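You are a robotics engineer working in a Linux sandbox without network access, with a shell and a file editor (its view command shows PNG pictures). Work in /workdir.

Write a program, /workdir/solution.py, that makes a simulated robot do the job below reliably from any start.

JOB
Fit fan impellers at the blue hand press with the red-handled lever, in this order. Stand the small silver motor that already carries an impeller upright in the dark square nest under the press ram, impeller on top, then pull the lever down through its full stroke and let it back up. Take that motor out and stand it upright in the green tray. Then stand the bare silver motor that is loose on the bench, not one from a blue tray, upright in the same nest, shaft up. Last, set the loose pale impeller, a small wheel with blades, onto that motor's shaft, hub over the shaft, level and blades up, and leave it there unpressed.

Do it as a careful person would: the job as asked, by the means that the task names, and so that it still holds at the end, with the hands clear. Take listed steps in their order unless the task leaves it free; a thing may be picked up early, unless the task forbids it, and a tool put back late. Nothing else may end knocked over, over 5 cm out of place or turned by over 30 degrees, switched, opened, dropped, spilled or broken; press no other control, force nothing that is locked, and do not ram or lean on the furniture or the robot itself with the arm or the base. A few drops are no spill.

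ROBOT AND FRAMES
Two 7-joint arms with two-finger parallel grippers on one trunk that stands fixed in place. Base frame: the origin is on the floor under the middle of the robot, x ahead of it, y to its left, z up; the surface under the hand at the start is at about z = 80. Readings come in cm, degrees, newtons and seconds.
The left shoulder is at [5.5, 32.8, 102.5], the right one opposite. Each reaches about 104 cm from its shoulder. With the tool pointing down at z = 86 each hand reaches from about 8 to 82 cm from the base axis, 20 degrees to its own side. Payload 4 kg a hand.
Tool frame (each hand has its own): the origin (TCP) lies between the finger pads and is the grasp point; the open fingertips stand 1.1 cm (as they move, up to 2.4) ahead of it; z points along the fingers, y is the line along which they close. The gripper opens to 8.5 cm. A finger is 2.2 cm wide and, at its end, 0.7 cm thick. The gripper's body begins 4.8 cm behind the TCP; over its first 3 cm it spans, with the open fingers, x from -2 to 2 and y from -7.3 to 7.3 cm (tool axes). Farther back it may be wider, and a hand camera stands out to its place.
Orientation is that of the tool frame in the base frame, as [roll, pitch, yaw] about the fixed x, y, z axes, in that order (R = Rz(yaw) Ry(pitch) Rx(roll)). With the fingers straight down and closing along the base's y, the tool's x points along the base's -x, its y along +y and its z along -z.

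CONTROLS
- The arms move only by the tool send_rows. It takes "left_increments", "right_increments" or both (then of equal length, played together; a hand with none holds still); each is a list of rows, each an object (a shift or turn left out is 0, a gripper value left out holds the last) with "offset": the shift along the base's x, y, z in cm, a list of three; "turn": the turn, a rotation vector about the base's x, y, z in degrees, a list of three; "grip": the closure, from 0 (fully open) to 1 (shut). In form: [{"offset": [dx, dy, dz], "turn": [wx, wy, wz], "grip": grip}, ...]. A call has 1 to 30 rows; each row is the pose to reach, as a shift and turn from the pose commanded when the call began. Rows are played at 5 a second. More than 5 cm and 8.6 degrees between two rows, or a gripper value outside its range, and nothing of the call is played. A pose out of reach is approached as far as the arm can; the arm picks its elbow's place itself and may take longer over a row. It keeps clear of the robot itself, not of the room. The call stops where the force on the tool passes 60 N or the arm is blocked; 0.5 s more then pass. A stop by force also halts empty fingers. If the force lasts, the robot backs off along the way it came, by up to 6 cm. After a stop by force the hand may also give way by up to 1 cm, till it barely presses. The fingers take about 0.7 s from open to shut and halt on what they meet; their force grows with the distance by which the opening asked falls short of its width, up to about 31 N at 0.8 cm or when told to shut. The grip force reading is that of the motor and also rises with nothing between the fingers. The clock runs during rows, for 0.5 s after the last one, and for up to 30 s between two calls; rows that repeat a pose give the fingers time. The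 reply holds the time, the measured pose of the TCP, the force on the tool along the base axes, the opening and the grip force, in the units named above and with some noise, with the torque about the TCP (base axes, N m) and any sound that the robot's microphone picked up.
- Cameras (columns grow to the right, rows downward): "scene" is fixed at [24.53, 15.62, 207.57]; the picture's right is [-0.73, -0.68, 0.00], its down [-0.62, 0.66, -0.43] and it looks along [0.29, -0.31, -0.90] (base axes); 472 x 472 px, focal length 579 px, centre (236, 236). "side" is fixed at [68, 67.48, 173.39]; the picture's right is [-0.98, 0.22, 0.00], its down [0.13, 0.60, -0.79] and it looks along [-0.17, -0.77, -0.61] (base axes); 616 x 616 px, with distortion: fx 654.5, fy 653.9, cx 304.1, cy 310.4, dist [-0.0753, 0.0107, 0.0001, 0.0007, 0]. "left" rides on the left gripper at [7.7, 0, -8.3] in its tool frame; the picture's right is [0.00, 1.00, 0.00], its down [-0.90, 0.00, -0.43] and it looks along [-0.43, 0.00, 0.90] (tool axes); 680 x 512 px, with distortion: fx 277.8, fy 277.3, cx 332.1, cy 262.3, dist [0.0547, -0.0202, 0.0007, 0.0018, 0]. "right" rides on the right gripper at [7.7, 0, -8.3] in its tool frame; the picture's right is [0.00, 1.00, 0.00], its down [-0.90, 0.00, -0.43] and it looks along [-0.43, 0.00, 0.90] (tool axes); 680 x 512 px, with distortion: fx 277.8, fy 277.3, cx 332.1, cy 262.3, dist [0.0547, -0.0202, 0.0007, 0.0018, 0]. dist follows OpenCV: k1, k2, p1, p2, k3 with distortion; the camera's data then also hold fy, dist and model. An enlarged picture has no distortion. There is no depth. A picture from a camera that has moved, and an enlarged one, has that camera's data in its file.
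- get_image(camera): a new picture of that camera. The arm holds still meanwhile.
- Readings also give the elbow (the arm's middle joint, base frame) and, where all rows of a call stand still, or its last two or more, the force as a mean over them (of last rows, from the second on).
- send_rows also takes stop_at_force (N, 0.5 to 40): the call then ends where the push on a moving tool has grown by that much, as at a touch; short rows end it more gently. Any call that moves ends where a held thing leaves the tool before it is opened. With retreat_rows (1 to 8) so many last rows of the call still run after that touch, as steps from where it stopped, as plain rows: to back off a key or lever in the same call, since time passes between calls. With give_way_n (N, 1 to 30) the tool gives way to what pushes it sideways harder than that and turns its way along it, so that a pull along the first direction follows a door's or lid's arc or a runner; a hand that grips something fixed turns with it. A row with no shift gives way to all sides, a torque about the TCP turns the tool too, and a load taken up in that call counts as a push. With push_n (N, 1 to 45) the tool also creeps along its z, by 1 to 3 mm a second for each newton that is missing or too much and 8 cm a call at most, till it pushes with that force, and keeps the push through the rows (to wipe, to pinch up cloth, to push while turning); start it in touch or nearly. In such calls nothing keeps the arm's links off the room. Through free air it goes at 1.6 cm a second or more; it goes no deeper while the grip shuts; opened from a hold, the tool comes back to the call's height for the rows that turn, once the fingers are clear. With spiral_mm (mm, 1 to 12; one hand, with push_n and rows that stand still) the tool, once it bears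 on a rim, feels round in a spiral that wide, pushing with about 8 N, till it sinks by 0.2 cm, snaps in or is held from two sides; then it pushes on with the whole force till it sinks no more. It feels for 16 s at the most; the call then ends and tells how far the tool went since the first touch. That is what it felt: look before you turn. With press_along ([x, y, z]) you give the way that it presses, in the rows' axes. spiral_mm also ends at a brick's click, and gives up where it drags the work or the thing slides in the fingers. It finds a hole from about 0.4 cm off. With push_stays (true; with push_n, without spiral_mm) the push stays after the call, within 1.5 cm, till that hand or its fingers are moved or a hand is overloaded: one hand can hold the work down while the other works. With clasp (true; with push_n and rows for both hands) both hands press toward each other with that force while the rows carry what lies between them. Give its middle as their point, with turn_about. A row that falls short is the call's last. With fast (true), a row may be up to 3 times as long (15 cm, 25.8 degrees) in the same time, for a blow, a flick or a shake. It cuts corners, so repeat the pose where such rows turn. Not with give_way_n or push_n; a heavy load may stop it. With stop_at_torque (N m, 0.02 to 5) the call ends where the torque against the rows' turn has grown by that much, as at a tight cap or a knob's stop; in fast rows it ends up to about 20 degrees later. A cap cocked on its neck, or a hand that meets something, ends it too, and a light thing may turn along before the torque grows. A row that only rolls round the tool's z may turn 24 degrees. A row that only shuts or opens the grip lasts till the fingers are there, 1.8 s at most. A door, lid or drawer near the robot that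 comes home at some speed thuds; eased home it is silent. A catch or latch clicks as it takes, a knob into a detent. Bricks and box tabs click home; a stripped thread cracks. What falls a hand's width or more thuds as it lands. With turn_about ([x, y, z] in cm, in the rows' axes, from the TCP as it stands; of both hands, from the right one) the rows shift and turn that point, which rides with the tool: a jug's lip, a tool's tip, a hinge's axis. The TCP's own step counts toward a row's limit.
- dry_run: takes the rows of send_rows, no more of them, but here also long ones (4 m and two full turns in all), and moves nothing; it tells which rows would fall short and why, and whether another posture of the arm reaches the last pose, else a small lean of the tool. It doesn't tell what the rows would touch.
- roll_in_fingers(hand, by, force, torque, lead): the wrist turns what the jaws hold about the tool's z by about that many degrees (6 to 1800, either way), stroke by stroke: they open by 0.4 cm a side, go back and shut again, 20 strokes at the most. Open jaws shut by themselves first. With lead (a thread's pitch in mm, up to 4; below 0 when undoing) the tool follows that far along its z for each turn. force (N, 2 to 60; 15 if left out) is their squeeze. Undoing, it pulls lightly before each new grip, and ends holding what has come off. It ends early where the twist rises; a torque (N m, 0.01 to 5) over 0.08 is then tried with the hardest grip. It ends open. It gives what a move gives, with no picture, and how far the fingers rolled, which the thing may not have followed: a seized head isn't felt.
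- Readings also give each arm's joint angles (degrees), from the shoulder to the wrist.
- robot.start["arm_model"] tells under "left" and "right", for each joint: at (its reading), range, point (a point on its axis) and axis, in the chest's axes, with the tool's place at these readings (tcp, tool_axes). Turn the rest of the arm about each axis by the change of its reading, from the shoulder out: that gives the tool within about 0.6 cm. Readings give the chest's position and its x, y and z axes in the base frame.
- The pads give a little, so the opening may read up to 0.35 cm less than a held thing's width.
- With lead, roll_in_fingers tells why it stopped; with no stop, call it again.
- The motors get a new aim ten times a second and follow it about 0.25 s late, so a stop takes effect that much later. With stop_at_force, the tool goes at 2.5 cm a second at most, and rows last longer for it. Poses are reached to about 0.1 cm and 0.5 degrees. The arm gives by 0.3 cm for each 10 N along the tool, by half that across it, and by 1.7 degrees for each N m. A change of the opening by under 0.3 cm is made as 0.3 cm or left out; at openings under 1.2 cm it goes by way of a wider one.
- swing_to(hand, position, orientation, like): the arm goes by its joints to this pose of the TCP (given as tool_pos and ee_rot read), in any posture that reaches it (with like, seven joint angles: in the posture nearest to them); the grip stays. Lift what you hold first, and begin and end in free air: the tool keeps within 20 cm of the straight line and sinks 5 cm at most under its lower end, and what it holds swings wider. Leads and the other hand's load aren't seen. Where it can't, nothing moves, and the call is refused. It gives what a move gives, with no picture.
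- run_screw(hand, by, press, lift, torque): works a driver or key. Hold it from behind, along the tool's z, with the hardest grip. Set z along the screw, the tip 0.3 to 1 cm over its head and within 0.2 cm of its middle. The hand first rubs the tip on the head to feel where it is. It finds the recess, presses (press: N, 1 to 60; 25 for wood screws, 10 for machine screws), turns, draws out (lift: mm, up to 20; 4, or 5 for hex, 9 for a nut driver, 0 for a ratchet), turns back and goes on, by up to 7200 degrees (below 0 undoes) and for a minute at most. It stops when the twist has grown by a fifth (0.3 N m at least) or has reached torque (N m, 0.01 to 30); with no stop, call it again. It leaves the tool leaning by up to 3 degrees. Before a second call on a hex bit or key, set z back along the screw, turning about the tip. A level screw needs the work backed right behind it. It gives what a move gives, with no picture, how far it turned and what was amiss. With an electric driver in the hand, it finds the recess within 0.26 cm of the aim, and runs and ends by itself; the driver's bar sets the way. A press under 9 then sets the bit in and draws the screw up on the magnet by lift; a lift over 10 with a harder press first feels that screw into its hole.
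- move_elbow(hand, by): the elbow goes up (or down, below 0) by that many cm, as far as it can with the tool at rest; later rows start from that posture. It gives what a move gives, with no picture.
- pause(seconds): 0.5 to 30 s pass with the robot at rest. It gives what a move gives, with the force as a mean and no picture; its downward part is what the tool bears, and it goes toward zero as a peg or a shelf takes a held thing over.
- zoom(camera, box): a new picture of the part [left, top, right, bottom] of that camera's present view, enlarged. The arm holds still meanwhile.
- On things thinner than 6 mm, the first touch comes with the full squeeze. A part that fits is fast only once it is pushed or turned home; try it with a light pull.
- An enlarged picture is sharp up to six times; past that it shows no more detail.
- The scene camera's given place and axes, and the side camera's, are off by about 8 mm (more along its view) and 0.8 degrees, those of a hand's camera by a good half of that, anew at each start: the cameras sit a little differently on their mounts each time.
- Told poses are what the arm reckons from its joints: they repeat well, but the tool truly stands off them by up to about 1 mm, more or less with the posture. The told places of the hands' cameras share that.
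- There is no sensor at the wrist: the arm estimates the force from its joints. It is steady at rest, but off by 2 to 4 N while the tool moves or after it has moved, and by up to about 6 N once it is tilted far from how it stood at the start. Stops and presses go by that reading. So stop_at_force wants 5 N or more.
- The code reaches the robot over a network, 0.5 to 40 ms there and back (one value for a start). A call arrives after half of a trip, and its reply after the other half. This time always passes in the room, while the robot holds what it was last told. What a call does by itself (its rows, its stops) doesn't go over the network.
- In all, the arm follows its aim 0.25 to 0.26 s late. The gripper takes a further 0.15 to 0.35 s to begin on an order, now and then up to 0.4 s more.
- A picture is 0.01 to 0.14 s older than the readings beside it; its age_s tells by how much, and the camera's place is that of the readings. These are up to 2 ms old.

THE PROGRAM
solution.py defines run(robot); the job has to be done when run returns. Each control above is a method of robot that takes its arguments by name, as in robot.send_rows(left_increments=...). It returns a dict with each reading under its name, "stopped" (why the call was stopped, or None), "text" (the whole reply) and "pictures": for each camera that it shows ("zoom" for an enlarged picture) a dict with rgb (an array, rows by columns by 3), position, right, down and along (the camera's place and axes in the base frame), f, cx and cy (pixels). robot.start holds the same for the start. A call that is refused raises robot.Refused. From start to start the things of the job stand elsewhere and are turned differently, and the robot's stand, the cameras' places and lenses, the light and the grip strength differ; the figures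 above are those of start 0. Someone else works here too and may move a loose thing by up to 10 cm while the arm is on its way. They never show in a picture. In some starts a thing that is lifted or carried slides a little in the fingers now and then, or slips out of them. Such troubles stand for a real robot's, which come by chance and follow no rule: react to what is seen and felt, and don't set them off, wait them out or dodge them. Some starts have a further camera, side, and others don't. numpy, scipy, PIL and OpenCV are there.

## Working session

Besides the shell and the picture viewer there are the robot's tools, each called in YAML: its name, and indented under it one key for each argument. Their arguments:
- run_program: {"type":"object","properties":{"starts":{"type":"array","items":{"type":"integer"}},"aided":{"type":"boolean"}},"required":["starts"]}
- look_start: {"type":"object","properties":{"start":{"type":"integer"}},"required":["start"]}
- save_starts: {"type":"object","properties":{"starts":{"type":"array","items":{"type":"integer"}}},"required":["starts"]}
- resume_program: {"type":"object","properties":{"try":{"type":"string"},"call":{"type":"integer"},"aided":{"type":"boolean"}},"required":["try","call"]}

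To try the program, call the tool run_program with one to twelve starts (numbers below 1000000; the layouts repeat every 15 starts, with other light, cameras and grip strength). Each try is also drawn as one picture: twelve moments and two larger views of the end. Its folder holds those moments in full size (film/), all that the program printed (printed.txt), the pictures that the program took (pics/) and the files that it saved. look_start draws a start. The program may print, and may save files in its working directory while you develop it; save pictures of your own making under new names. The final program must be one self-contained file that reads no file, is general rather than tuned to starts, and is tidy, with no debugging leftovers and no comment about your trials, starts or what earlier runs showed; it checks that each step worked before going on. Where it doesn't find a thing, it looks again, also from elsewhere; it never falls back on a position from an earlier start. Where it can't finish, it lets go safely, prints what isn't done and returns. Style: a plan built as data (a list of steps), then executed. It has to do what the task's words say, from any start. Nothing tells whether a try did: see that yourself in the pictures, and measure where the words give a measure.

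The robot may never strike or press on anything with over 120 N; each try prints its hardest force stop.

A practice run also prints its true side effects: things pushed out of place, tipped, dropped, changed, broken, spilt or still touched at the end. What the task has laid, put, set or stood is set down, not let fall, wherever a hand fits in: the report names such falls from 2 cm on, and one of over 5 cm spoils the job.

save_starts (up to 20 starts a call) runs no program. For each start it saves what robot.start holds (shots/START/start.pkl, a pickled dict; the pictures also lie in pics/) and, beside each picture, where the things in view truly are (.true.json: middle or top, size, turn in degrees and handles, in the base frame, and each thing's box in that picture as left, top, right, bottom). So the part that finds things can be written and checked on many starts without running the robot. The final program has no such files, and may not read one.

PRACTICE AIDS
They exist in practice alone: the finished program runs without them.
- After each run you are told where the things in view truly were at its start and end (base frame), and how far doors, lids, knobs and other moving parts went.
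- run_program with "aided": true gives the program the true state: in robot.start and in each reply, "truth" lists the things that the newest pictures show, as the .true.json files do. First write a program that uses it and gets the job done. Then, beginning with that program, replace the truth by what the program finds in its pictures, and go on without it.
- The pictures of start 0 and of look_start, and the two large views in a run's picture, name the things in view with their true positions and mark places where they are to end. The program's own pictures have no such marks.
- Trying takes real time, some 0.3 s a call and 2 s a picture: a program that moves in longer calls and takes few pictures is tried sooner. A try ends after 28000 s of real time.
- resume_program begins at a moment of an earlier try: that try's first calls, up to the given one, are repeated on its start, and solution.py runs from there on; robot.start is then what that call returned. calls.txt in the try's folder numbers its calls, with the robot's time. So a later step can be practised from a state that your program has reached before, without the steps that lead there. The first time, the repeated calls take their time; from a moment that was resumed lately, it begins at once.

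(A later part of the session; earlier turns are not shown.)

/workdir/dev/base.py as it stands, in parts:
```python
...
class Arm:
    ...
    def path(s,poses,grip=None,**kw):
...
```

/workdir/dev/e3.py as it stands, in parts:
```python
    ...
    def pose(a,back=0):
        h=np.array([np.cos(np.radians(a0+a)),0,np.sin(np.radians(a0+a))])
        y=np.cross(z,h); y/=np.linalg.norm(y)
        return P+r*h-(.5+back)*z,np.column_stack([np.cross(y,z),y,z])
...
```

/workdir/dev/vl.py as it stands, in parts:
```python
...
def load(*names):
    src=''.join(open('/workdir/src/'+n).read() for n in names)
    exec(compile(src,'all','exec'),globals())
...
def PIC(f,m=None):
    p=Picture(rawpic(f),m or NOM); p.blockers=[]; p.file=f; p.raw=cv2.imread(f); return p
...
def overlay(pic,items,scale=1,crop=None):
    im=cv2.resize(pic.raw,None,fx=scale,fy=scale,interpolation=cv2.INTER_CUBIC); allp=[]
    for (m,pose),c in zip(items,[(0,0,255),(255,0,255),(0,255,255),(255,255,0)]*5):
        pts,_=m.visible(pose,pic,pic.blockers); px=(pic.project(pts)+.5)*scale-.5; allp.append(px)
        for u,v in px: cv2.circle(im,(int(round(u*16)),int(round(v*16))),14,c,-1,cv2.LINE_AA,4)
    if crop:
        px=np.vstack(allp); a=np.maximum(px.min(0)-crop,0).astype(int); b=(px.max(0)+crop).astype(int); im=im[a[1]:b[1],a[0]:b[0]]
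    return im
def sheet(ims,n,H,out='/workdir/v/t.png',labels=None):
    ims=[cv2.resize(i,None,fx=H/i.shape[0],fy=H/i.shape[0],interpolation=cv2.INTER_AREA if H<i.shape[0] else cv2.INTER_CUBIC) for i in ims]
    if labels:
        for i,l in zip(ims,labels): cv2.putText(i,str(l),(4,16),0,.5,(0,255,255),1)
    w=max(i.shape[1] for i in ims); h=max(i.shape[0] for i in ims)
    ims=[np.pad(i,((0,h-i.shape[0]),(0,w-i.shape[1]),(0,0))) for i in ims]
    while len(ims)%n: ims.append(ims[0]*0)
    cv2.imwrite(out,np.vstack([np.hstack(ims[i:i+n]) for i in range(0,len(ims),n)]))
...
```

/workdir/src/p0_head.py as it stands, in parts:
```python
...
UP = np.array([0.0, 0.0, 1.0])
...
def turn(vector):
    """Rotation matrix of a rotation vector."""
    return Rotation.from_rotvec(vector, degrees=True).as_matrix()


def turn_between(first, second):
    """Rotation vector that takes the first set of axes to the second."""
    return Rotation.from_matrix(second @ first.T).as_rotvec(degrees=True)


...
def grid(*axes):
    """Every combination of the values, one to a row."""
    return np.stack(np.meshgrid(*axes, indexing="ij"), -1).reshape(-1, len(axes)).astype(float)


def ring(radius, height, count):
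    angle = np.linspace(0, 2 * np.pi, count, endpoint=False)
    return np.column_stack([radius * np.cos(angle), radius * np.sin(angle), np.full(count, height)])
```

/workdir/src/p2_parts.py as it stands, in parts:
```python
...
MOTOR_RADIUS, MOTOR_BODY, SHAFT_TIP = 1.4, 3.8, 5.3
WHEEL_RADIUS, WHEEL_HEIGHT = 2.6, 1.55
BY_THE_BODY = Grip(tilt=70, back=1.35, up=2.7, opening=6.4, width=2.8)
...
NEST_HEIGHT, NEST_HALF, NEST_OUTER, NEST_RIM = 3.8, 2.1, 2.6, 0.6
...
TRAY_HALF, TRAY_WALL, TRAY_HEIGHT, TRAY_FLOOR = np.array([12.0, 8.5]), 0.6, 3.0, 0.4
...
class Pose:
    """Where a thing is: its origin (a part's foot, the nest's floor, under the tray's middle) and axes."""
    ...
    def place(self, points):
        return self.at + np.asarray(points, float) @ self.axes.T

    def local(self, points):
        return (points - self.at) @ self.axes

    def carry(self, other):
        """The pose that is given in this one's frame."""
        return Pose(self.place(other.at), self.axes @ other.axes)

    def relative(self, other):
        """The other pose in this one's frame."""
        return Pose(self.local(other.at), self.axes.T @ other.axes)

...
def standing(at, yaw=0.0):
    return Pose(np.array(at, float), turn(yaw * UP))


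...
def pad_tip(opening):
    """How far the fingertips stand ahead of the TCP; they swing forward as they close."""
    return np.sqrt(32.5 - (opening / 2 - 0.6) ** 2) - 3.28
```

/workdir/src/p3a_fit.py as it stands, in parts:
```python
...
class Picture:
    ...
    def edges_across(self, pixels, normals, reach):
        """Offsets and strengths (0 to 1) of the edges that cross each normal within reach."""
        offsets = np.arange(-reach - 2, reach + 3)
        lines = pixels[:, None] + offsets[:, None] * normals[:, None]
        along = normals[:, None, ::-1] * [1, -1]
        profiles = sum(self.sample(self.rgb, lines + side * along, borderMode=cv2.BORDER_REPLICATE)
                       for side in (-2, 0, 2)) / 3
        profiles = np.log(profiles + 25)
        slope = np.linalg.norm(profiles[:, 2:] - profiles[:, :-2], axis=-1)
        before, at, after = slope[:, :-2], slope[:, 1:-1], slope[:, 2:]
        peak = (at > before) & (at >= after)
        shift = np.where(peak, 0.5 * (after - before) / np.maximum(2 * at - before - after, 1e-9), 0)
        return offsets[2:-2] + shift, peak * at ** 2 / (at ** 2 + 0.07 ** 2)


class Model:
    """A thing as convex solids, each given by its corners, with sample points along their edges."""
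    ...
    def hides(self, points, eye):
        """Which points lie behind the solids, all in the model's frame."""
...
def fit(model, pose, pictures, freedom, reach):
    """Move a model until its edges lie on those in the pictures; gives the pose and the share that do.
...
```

```bash
cd /workdir; cat > src/p3b_models.py <<'E'
def block(x, y, z):
    return grid(x, y, z)


def turned(profile, sides):
    """Corners of a round solid, from its (radius, height) pairs."""
    return np.vstack([ring(radius, height, sides) for radius, height in profile])


def walls(outer, inner, heights):
    (x, y), (i, j) = outer, inner
    return [solid for side in (-1, 1) for solid in (block([-x, x], [side * j, side * y], heights),
                                                    block([side * i, side * x], [-y, y], heights))]


def pad_model(opening):
    """Both finger pads in the tool's frame: a light plate and its dark rubber, rounded at the tip."""
    tip, arc = pad_tip(opening), np.radians([0, 30, 60, 90])
    half = np.vstack([[1.1, tip - 3.74], np.column_stack([0.6 + 0.5 * np.cos(arc), tip - 0.5 + 0.5 * np.sin(arc)])])
    outline = np.vstack([half, half * [-1, 1]])
    return Model([np.array([[x, side * (opening / 2 + y), z] for x, z in outline for y in layer])
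                  for side in (-1, 1) for layer in ((0, 0.147), (0.147, 0.655))], 0.1)


def gripper_model(opening):
    """The gripper in the tool's frame, roughly: it only serves to tell what the camera cannot see."""
    tip, inner = pad_tip(opening), opening / 2
    solids = [block([-3.9, 3.9], [-2.2, 2.2], [-12, -6.2])]
    for side in ([1, 1, 1], [1, -1, 1]):
        solids += [block([-1.15, 1.15], [inner - 0.03, inner + 0.7], [tip - 3.8, tip + 0.03]) * side,
                   np.vstack([block([-0.9, 0.9], [inner + 0.6, inner + 1.3], [tip - 0.6]),
                              block([-1.5, 1.5], [inner + 0.1, inner + 2.8], [tip - 4.2])]) * side,
                   np.vstack([block([-2.0, 2.0], [inner + 0.1, inner + 3.2], [tip - 4.1]),
                              block([-2.0, 2.0], [0.6, 8.5], [-8.5])]) * side]
    return Model(solids, 5.0)


WHEEL_MODEL = Model([turned([(2.55, 0), (2.59, 0.04), (2.59, 0.11), (2.55, 0.15)], 24),
                     turned([(0.49, 0.15), (0.49, 1.46), (0.4, WHEEL_HEIGHT)], 12)]
                    + [block([0.735, 0.858], [0.648, 2.355], [0.15, 1.35]) @ turn(blade * BLADE_PITCH * UP)
                       for blade in range(11)], 0.2)
MOTOR_MODEL = Model([turned([(1.32, 0), (1.4, 0.08), (1.4, 0.22), (1.35, 0.27)], 20),
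                     turned([(1.38, 0.27), (1.38, 3.685), (1.265, MOTOR_BODY)], 20),
                     turned([(0.475, MOTOR_BODY), (0.475, 4.05), (0.425, 4.1)], 12),
                     turned([(0.123, 4.1), (0.123, SHAFT_TIP)], 10)], 0.1)
PRESS_MODEL = Model([np.vstack([block([-5.6, 14.35], [-7.5, 7.5], [-NEST_HEIGHT, -0.8]),
                                block([-6.1, 14.85], [-8, 8], [-3.3, -1.3])]),
                     *walls((2.65, 2.65), (2.13, 2.13), [-0.8, 0.5]), block([-2.6, 2.6], [-2.6, 2.6], [-0.8, 0]),
                     *[turned([(0.57, -0.8), (0.57, -0.5)], 10) + bolt for bolt in grid([-4.6, 13], [-6.5, 6.5], [0])],
                     np.vstack([block([6.87, 14], [-3.2, 3.2], [-0.8]), block([5.5, 12], [-3.2, 3.2], [16.5])]),
                     block([-1.2, 1.2], [-1.2, 1.2], [11.3, 16.5]), block([-3.2, 12], [-3.7, 3.7], [16.5, 24.8])], 0.4)
TRAY_MODEL = Model([*walls(TRAY_HALF, TRAY_HALF - 0.4, [0, 2.6]), block([-12, 12], [-8.5, 8.5], [0, 0.3]),
                    *walls(TRAY_HALF + 0.4, TRAY_HALF - 0.4, [2.6, 2.9])], 0.6)


E
sed -i 's/^WHEEL_RADIUS, WHEEL_HEIGHT = 2.6, 1.55/WHEEL_RADIUS, WHEEL_HEIGHT, BLADE_PITCH = 2.6, 1.55, 360 \/ 11/' src/p2_parts.py
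python - <<'E'
s=open('/workdir/src/p3a_fit.py').read()
s=s.replace('''        profiles = np.log(profiles + 25)
        slope = np.linalg.norm(profiles[:, 2:] - profiles[:, :-2], axis=-1)
''','''        slope = np.linalg.norm(profiles[:, 2:] - profiles[:, :-2], axis=-1)
''').replace('''        return offsets[2:-2] + shift, peak * at ** 2 / (at ** 2 + 0.07 ** 2)''','''        contrast = at / (profiles[:, 2:-2].mean(-1) + 25)
        return offsets[2:-2] + shift, peak * contrast ** 2 / (contrast ** 2 + 0.07 ** 2)''')
open('/workdir/src/p3a_fit.py','w').write(s)
E
cat > dev/sv.py <<'E'
from vl import *
SRUNS=sorted(os.path.basename(d) for d in glob.glob('/workdir/runs/019_*')+glob.glob('/workdir/runs/020_*'))
def layout_truth(s):
    d={}
    for f in glob.glob(f'/workdir/shots/{s%15}/pics/*.true.json'):
        T=json.load(open(f)); T=T if isinstance(T,list) else T.get('things',T)
        for t in T: d[t['name']]=t
    g=lambda n:np.array((d[n].get('centre') or d[n].get('top'))[:2])
    return dict(N=g('arbor press nest'),T=g('passed tray'),Ty=d['passed tray']['yaw'],A=g('motor with loose impeller'),B=g('untested small motor'),I=g('unchecked impeller'))
def survey(run):
    L=json.load(open(f'/workdir/runs/{run}/log.json')); tools=[Pose(np.array(l['tcp']),np.array(l['axes'])) for l in L]
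    W=sorted(glob.glob(f'/workdir/runs/{run}/pics/*_left.png')); Z=sorted(glob.glob(f'/workdir/runs/{run}/pics/*_zoom.png'))
    m=pad_model(8.52); res=[]
    for z,tool in zip(Z,tools):
        p=PIC(z); pose,s=max((fit(m,Pose(tool.place(d),tool.axes),[p],[.6]*6,.7) for d in grid([-.5,0,.5],[-.4,.4],[-.4,.4])),key=lambda r:r[1])
        res.append((pose.relative(p.told),s))
    mount=res[1][0]; pics=[]
    for f,tool in zip(W,tools):
        p=PIC(f); p.camera=tool.carry(mount); p.blockers=[(gripper_model(8.52),tool)]; pics.append(p)
    return pics,res
E
cat > dev/w9.py <<'E'
import sys; sys.path.insert(0,'/workdir/dev')
from sv import *
ims=[]; C={k:[] for k in 'bench tray blue wheel cap brass nest'.split()}
for run in SRUNS:
    pics,res=survey(run); a,b=res[0][0],res[1][0]; s=int(run[9:]); T=layout_truth(s)
    print(run,round(res[0][1],2),round(res[1][1],2),a.at-b.at,turn_between(a.axes,b.axes))
    if s in (30,35,39,44):
        for p in pics[1:]:
            im=overlay(p,[(PRESS_MODEL,standing(np.r_[T['N'],83.8])),(TRAY_MODEL,standing(np.r_[T['T'],80],T['Ty']))]); g,tool=p.blockers[0]
            px=grid(np.arange(0,680,4),np.arange(0,512,4)); d=np.column_stack([(px-p.centre)/p.focal,np.ones(len(px))])
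            h=g.hides(tool.local(p.camera.place(30*d)),tool.local(p.camera.at)); im[px[h,1].astype(int),px[h,0].astype(int)]=(0,255,255); ims.append(im)
sheet(ims,3,480)
E
python dev/w9.py
```

```text
019_start30 0.82 0.8 [-0.003 -0.014  0.001] [ 0.046 -0.01  -0.003]
019_start31 0.84 0.86 [ 0.    -0.005  0.007] [0.011 0.023 0.014]
019_start32 0.81 0.83 [ 0.001 -0.003  0.005] [ 0.033  0.025 -0.003]
019_start33 0.82 0.84 [ 0.004 -0.     0.009] [ 0.026  0.048 -0.009]
019_start34 0.82 0.83 [-0.     0.001  0.004] [ 0.025  0.009 -0.006]
019_start35 0.84 0.81 [-0.003 -0.011  0.007] [0.05  0.026 0.022]
019_start36 0.34 0.44 [-0.053 -0.136 -0.141] [-0.508 -0.317  1.212]
019_start37 0.78 0.79 [-0.008 -0.011 -0.001] [ 0.054 -0.037  0.014]
019_start38 0.82 0.82 [-0.001 -0.009  0.008] [0.043 0.026 0.026]
019_start39 0.82 0.85 [0.001 0.007 0.004] [-0.014  0.024 -0.041]
019_start40 0.81 0.85 [-0.002  0.008  0.002] [ 0.007 -0.003 -0.041]
019_start41 0.78 0.79 [ 0.001 -0.005  0.007] [0.038 0.027 0.001]
020_start42 0.41 0.78 [ 0.016 -0.177  0.31 ] [-0.622  0.189  1.463]
020_start43 0.8 0.81 [-0.01  -0.013 -0.001] [ 0.054 -0.048  0.026]
020_start44 0.82 0.82 [-0.002 -0.002  0.003] [ 0.035  0.006 -0.019]
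```

View /workdir/v/t.png

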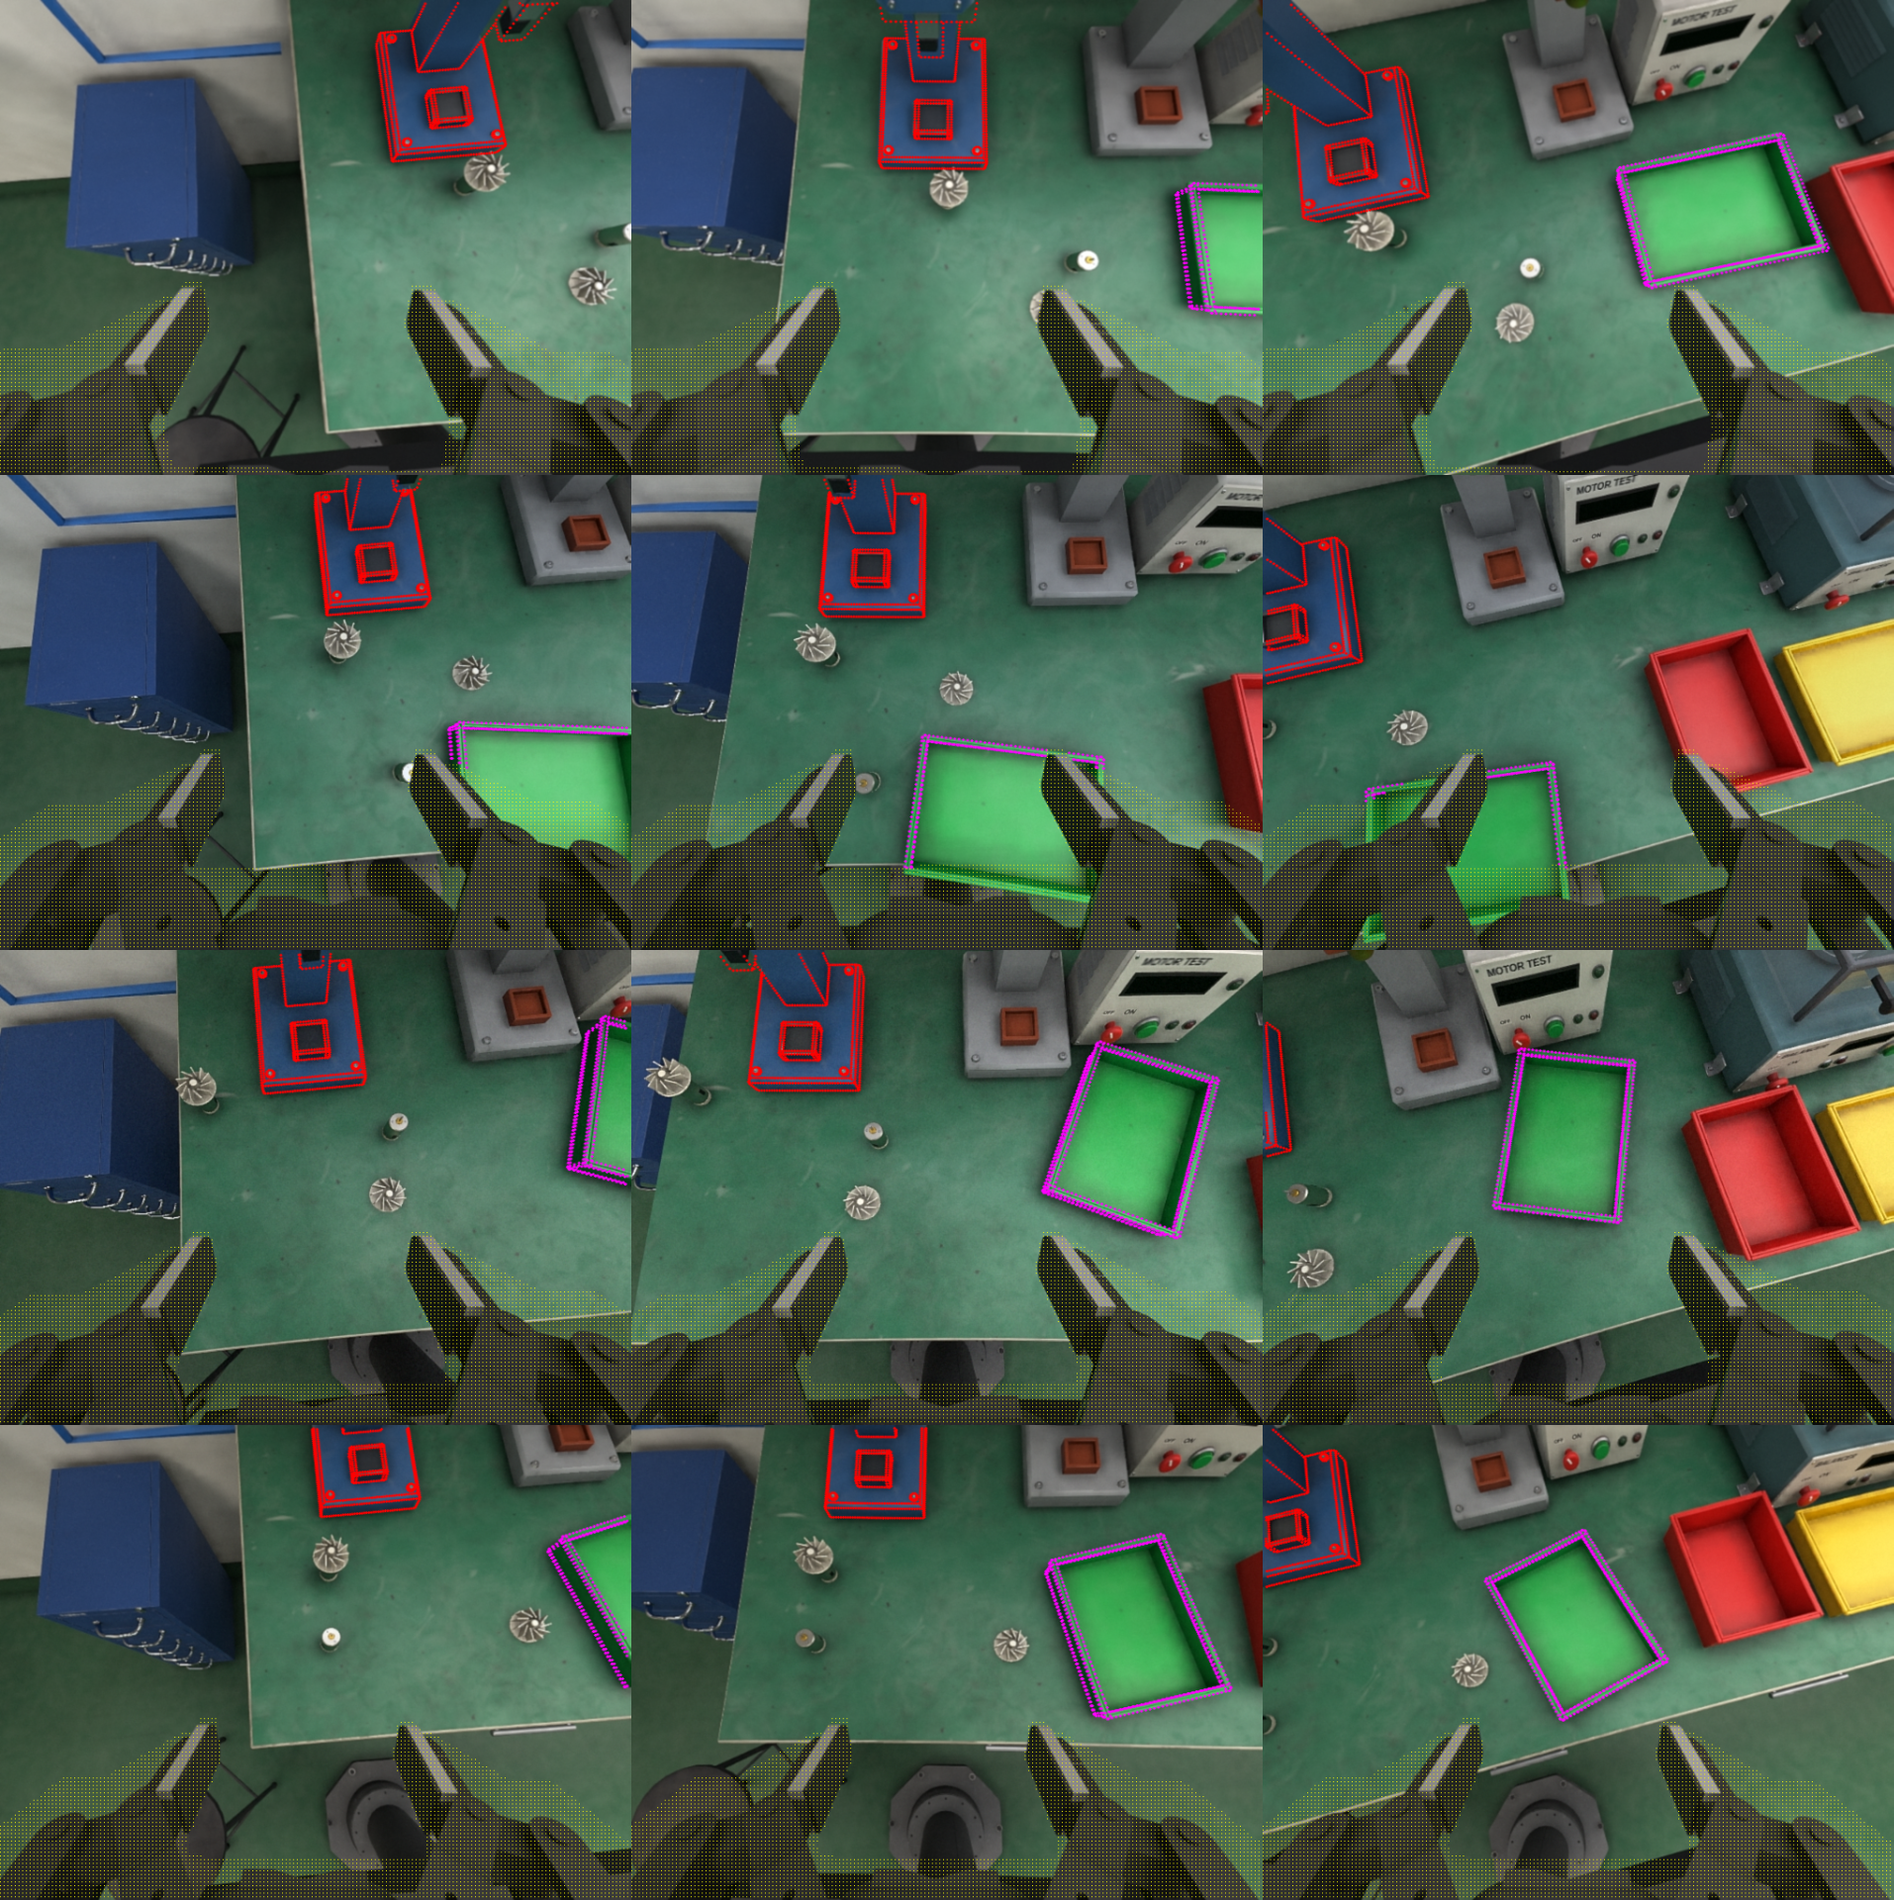

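```bash
cd /workdir && ls . src dev && cat src/p0_head.py src/p1_arm.py src/p2_parts.py
```

```text
.:
dev
mk_aided.sh
mont.py
pics
runs
shots
solution.py
src
start0
summ.py
tile.py
v

dev:
aided_run.py
aided_scene.py
base.py
e1.py
e2.py
e3.py
e4.py
e5.py
e6.py
e7.py
e8.py
k1.py
k2.py
rows.pkl
shape.py
sv.py
t_arm.py
t_lever.py
t_plan.py
u.py
vl.py
w1.py
w2.py
w3.py
w4.py
w5.py
w6.py
w7.py
w8.py
w9.py
x1.py

src:
p0_head.py
p1_arm.py
p2_parts.py
p3a_fit.py
p3b_models.py
p4_plan.py
p5_job.py
"""Fit fan impellers at the hand press.

The left arm does the work with its fingers nearly level, so that the hand fits under the press
head; the right arm stands aside. Things are found by colour and then measured by fitting their
edges. Lengths are in cm, angles in degrees and forces in N, all in the base frame.
"""
from dataclasses import dataclass

import cv2
import numpy as np
from scipy import ndimage, optimize, spatial
from scipy.spatial.transform import Rotation

UP = np.array([0.0, 0.0, 1.0])


class Trouble(Exception):
    """Something did not go as planned; the step may be tried again after a new look."""


def unit(vector):
    return vector / np.linalg.norm(vector, axis=-1, keepdims=True)


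def turn(vector):
    """Rotation matrix of a rotation vector."""
    return Rotation.from_rotvec(vector, degrees=True).as_matrix()


def turn_between(first, second):
    """Rotation vector that takes the first set of axes to the second."""
    return Rotation.from_matrix(second @ first.T).as_rotvec(degrees=True)


def heading(yaw):
    return np.array([np.cos(np.radians(yaw)), np.sin(np.radians(yaw)), 0.0])


def pointing(yaw, tilt):
    """The direction that is raised by tilt from straight down, toward the heading."""
    yaw, tilt = np.broadcast_arrays(np.radians(yaw), np.radians(tilt))
    return np.stack([np.sin(tilt) * np.cos(yaw), np.sin(tilt) * np.sin(yaw), -np.cos(tilt)], -1)


def tool_axes(yaw, tilt):
    """The tool's axes with the fingers pointing that way and the camera on top."""
    x, z = pointing(yaw, tilt + 90), pointing(yaw, tilt)
    return np.column_stack([x, np.cross(z, x), z])


def spaced(low, high, step):
    """Even steps of at most that size, both ends included."""
    return np.linspace(low, high, int(np.ceil(abs(high - low) / step - 1e-9)) + 1)


def grid(*axes):
    """Every combination of the values, one to a row."""
    return np.stack(np.meshgrid(*axes, indexing="ij"), -1).reshape(-1, len(axes)).astype(float)


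def ring(radius, height, count):
    angle = np.linspace(0, 2 * np.pi, count, endpoint=False)
    return np.column_stack([radius * np.cos(angle), radius * np.sin(angle), np.full(count, height)])


# ---------------------------------------------------------------------------------------- the arm

FULL_OPENING = 8.5
STEEP = 45  # a hand tilted by less than this works from above
UPPER_ARM, FOREARM, WRIST_TO_TCP = 42.1, 31.4, 31.0


class Arm:
    """One arm: moves that are checked against the readings, and its kinematics."""

    def __init__(self, robot, side):
        self.robot, self.side, self.reply = robot, side, robot.start
        model = robot.start["arm_model"][side]
        chest, origin = np.array(robot.start["chest axes"]).T, np.array(robot.start["chest position"])
        self.model_angles, self.limits = np.array(model["at"]), np.array(model["range"])
        self.model_points = np.array(model["point"]) @ chest.T + origin
        self.model_axes = unit(np.array(model["axis"]) @ chest.T)
        self.model_tool = chest @ model["tcp"] + origin, chest @ np.array(model["tool_axes"]).T
        self.shoulder = self.model_points[1]

    def reading(self, name):
        return np.array(self.reply[f"{self.side}_{name}"], float)

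    @property
    def position(self):
        return self.reading("tool_pos")

    @property
    def axes(self):
        return Rotation.from_euler("xyz", self.reading("ee_rot"), degrees=True).as_matrix()

    @property
    def yaw(self):
        """The hand's heading, counted from the direction in which the arm reaches out."""
        closing, line = self.axes[:, 1], self.position - self.shoulder
        outward = np.degrees(np.arctan2(line[1], line[0]))
        return outward + (np.degrees(np.arctan2(closing[0], -closing[1])) - outward + 180) % 360 - 180

    @property
    def tilt(self):
        return np.degrees(np.arctan2(self.axes[2, 0], -self.axes[2, 2]))

    @property
    def opening(self):
        return float(self.reading("grip_width"))

    def forward(self, angles):
        """Position and axes of the tool at these joint angles."""
        axes, shift = np.eye(3), np.zeros(3)
        for point, axis, angle in zip(self.model_points, self.model_axes, angles - self.model_angles):
            joint = turn(axis * angle)
            shift, axes = shift + axes @ (point - joint @ point), axes @ joint
        return axes @ self.model_tool[0] + shift, axes @ self.model_tool[1]

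    def posture(self, pose, tilt):
        """Joint angles for a pose, elbow on top; the wrist bends down for a steep hand, else up."""
        position, axes = pose[:3], tool_axes(pose[3], tilt)

        def error(angles):
            reached, reached_axes = self.forward(angles)
            return np.r_[reached - position, 0.5 * turn_between(reached_axes, axes), 0.1 * angles[2]]

        wrist = position - WRIST_TO_TCP * axes[:, 2] - self.shoulder
        guess = [-np.degrees(np.arctan2(wrist[1], wrist[0])), 40, 0, 100, 0, 60 if tilt < STEEP else -60, 0]
        result = optimize.least_squares(error, guess, bounds=(self.limits[:, 0] + 4, self.limits[:, 1] - 4))
        if result.cost > 0.01:
            raise Trouble("no posture reaches the pose")
        return result.x

    def elbow_on_top(self, wrists):
        """The highest elbow for these wrist places, where all joints have the most room."""
        line = wrists - self.shoulder
        span = np.linalg.norm(line, axis=-1, keepdims=True)
        line = line / span
        along = (UPPER_ARM ** 2 - FOREARM ** 2 + span ** 2) / (2 * span)
        across = np.sqrt(np.maximum(UPPER_ARM ** 2 - along ** 2, 0))
        return self.shoulder + along * line + across * unit(UP - line[..., 2:] * line)

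    def slack(self, positions, yaw, tilt):
        """About how many cm these tool poses keep from the arm's limits and from a straight wrist."""
        wrists = positions - WRIST_TO_TCP * pointing(yaw, tilt)
        line = wrists - self.shoulder
        span = np.linalg.norm(line, axis=-1)
        forearm = unit(wrists - self.elbow_on_top(wrists))
        bend = np.degrees(np.arccos(np.clip(np.sum(forearm * pointing(yaw, tilt), -1), -1, 1)))
        twist = np.abs(yaw - np.degrees(np.arctan2(line[..., 1], line[..., 0])))
        return np.minimum.reduce([span - 27, 70.5 - span, wrists[..., 0] - 19,
                                  (bend - 13) / 2, (105 - bend) / 2, (140 - twist) / 4])

    def swing(self, angles):
        """Go along the straight line in joint space, in hops short enough to be predictable."""
        start = self.reading("joint angles")
        for part in spaced(0, 1, 36 / max(np.abs(angles - start).max(), 36))[1:]:
            like = start + part * (angles - start)
            position, axes = self.forward(like)
            orientation = Rotation.from_matrix(axes).as_euler("xyz", degrees=True)
            self.reply = self.robot.swing_to(hand=self.side, position=position.tolist(),
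                                             orientation=orientation.tolist(), like=like.tolist())
            if self.reply["stopped"]:
                raise Trouble(f"the {self.side} arm was stopped: {self.reply['stopped']}")

    def raise_elbow(self):
        top = self.elbow_on_top(self.position - WRIST_TO_TCP * self.axes[:, 2])
        sunk = top[2] - self.reading("elbow")[2]
        if sunk > 3:
            self.reply = self.robot.move_elbow(hand=self.side, by=float(sunk - 0.5))

    def send(self, poses, origin=None, **options):
        """One call of rows; origin is the commanded pose, where a load bends the arm off it."""
        position, axes = origin or (self.position, self.axes)
        rows = [{"offset": (p - position).tolist(), "turn": turn_between(axes, a).tolist()} for p, a in poses]
        self.reply = self.robot.send_rows(**{f"{self.side}_increments": rows}, **options)
        return self.reply["stopped"]

    def follow(self, waypoints, step):
        """Go through the waypoints in free air, at most step cm to a row."""
        poses = [(self.position, self.axes)]
        for position, axes in waypoints:
            last, last_axes = poses[-1]
            rotation = turn_between(last_axes, axes)
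            rows = max(np.linalg.norm(position - last) / step, np.linalg.norm(rotation) / min(3 * step, 7), 1)
            poses += [(last + t * (position - last), turn(t * rotation) @ last_axes)
                      for t in spaced(0, 1, 1 / rows)[1:]]
        for first in range(1, len(poses), 30):
            if first > 1:
                self.raise_elbow()
            part = poses[first:first + 30]
            if self.send(part):
                raise Trouble(f"the arm was stopped: {self.reply['stopped']}")
            if np.linalg.norm(self.position - part[-1][0]) > 0.7:
                raise Trouble("the arm fell short of its aim")

    def shift(self, offset, step=2.0):
        self.follow([(self.position + offset, self.axes)], step)

    def lower_to_touch(self, depth):
        """Sink slowly until the held thing bears on something; tells whether it did."""
        rows = [(self.position - d * UP, self.axes) for d in spaced(0, depth, max(0.1, depth / 29))[1:]]
        return bool(self.send(rows, stop_at_force=5))

    def set_opening(self, width):
        rows = [{"grip": float(np.clip(1 - width / FULL_OPENING, 0, 1))}]
        self.reply = self.robot.send_rows(**{f"{self.side}_increments": rows})


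# -------------------------------------------------------------------------------------- the parts

@dataclass(frozen=True)
class Grip:
    """How a part is taken: the hand's tilt, the TCP's place from the part's foot, the openings."""
    tilt: float
    back: float
    up: float
    opening: float
    width: float

    def tool(self, spots):
        """Hand poses (x, y, z, yaw) for a part whose foot and approach are given in the same form."""
        spots = np.asarray(spots, float)
        yaw = np.radians(spots[..., 3])
        return spots + np.stack([-self.back * np.cos(yaw), -self.back * np.sin(yaw), self.up + 0 * yaw, 0 * yaw], -1)


@dataclass(frozen=True)
class Kind:
    """A loose part: its bulk as cylinders (radius, bottom, top), its impeller's height, its grips."""
    name: str
    bulk: tuple
    wheel: float | None
    grips: tuple


MOTOR_RADIUS, MOTOR_BODY, SHAFT_TIP = 1.4, 3.8, 5.3
WHEEL_RADIUS, WHEEL_HEIGHT, BLADE_PITCH = 2.6, 1.55, 360 / 11
BY_THE_BODY = Grip(tilt=70, back=1.35, up=2.7, opening=6.4, width=2.8)

FITTED = Kind("motor with the loose impeller", ((MOTOR_RADIUS, 0, 4.7), (WHEEL_RADIUS, 4.7, 6.3)), 4.7,
              (BY_THE_BODY, Grip(tilt=70, back=0.7, up=6.3, opening=6.6, width=5.2)))
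PRESSED = Kind("pressed motor", ((MOTOR_RADIUS, 0, 4.2), (WHEEL_RADIUS, 4.2, 5.8)), 4.2,
               (BY_THE_BODY, Grip(tilt=70, back=0.7, up=5.8, opening=6.6, width=5.2)))
BARE = Kind("bare motor", ((MOTOR_RADIUS, 0, SHAFT_TIP),), None,
            (Grip(tilt=70, back=1.1, up=2.75, opening=5.4, width=2.8),
             Grip(tilt=70, back=1.2, up=5.95, opening=3.6, width=0.3)))
WHEEL = Kind("impeller", ((WHEEL_RADIUS, 0, WHEEL_HEIGHT),), 0.0,
             (Grip(tilt=66, back=0.7, up=2.05, opening=6.8, width=5.2),
              Grip(tilt=0, back=0.0, up=2.5, opening=6.6, width=5.2),
              Grip(tilt=25, back=0.3, up=2.6, opening=6.6, width=5.2)))

# The press, from the middle of the nest's floor: x toward its column, y to the left.
NEST_HEIGHT, NEST_HALF, NEST_OUTER, NEST_RIM = 3.8, 2.1, 2.6, 0.6
PLATE = (-6.3, 15.0, -7.5, 7.5, -0.8)  # front, back, right, left, top
PRESS_STANDING = (PLATE, (6.5, 15.0, -3.7, 3.7, 40.0))
PRESS_HANGING = ((-1.5, 1.5, -1.5, 1.5, 11.3), (-3.2, 12.0, -3.7, 3.7, 16.5), (0.5, 12.0, -8.0, 0.0, 18.5))
LEVER_PIVOT, LEVER_REST, LEVER_STROKE, LEVER_GRIP = np.array([3.0, -6.0, 21.1]), 72.9, 100.0, 20.5

TRAY_HALF, TRAY_WALL, TRAY_HEIGHT, TRAY_FLOOR = np.array([12.0, 8.5]), 0.6, 3.0, 0.4


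@dataclass
class Pose:
    """Where a thing is: its origin (a part's foot, the nest's floor, under the tray's middle) and axes."""
    at: np.ndarray
    axes: np.ndarray

    def place(self, points):
        return self.at + np.asarray(points, float) @ self.axes.T

    def local(self, points):
        return (points - self.at) @ self.axes

    def carry(self, other):
        """The pose that is given in this one's frame."""
        return Pose(self.place(other.at), self.axes @ other.axes)

    def relative(self, other):
        """The other pose in this one's frame."""
        return Pose(self.local(other.at), self.axes.T @ other.axes)

    @property
    def yaw(self):
        return np.degrees(np.arctan2(self.axes[1, 0], self.axes[0, 0]))

    @property
    def lean(self):
        return np.degrees(np.arccos(np.clip(self.axes[2, 2], -1, 1)))


def standing(at, yaw=0.0):
    return Pose(np.array(at, float), turn(yaw * UP))


def rectangle(front, back, right, left, height=0.0):
    return np.array([[front, right, height], [back, right, height], [back, left, height], [front, left, height]])


def tray_walls(height):
    (x, y), wall = TRAY_HALF, TRAY_WALL
    return [rectangle(*wall_box, height) for wall_box in
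            ((-x, x, -y, wall - y), (-x, x, y - wall, y), (-x, wall - x, -y, y), (x - wall, x, -y, y))]


def pad_tip(opening):
    """How far the fingertips stand ahead of the TCP; they swing forward as they close."""
    return np.sqrt(32.5 - (opening / 2 - 0.6) ** 2) - 3.28
```

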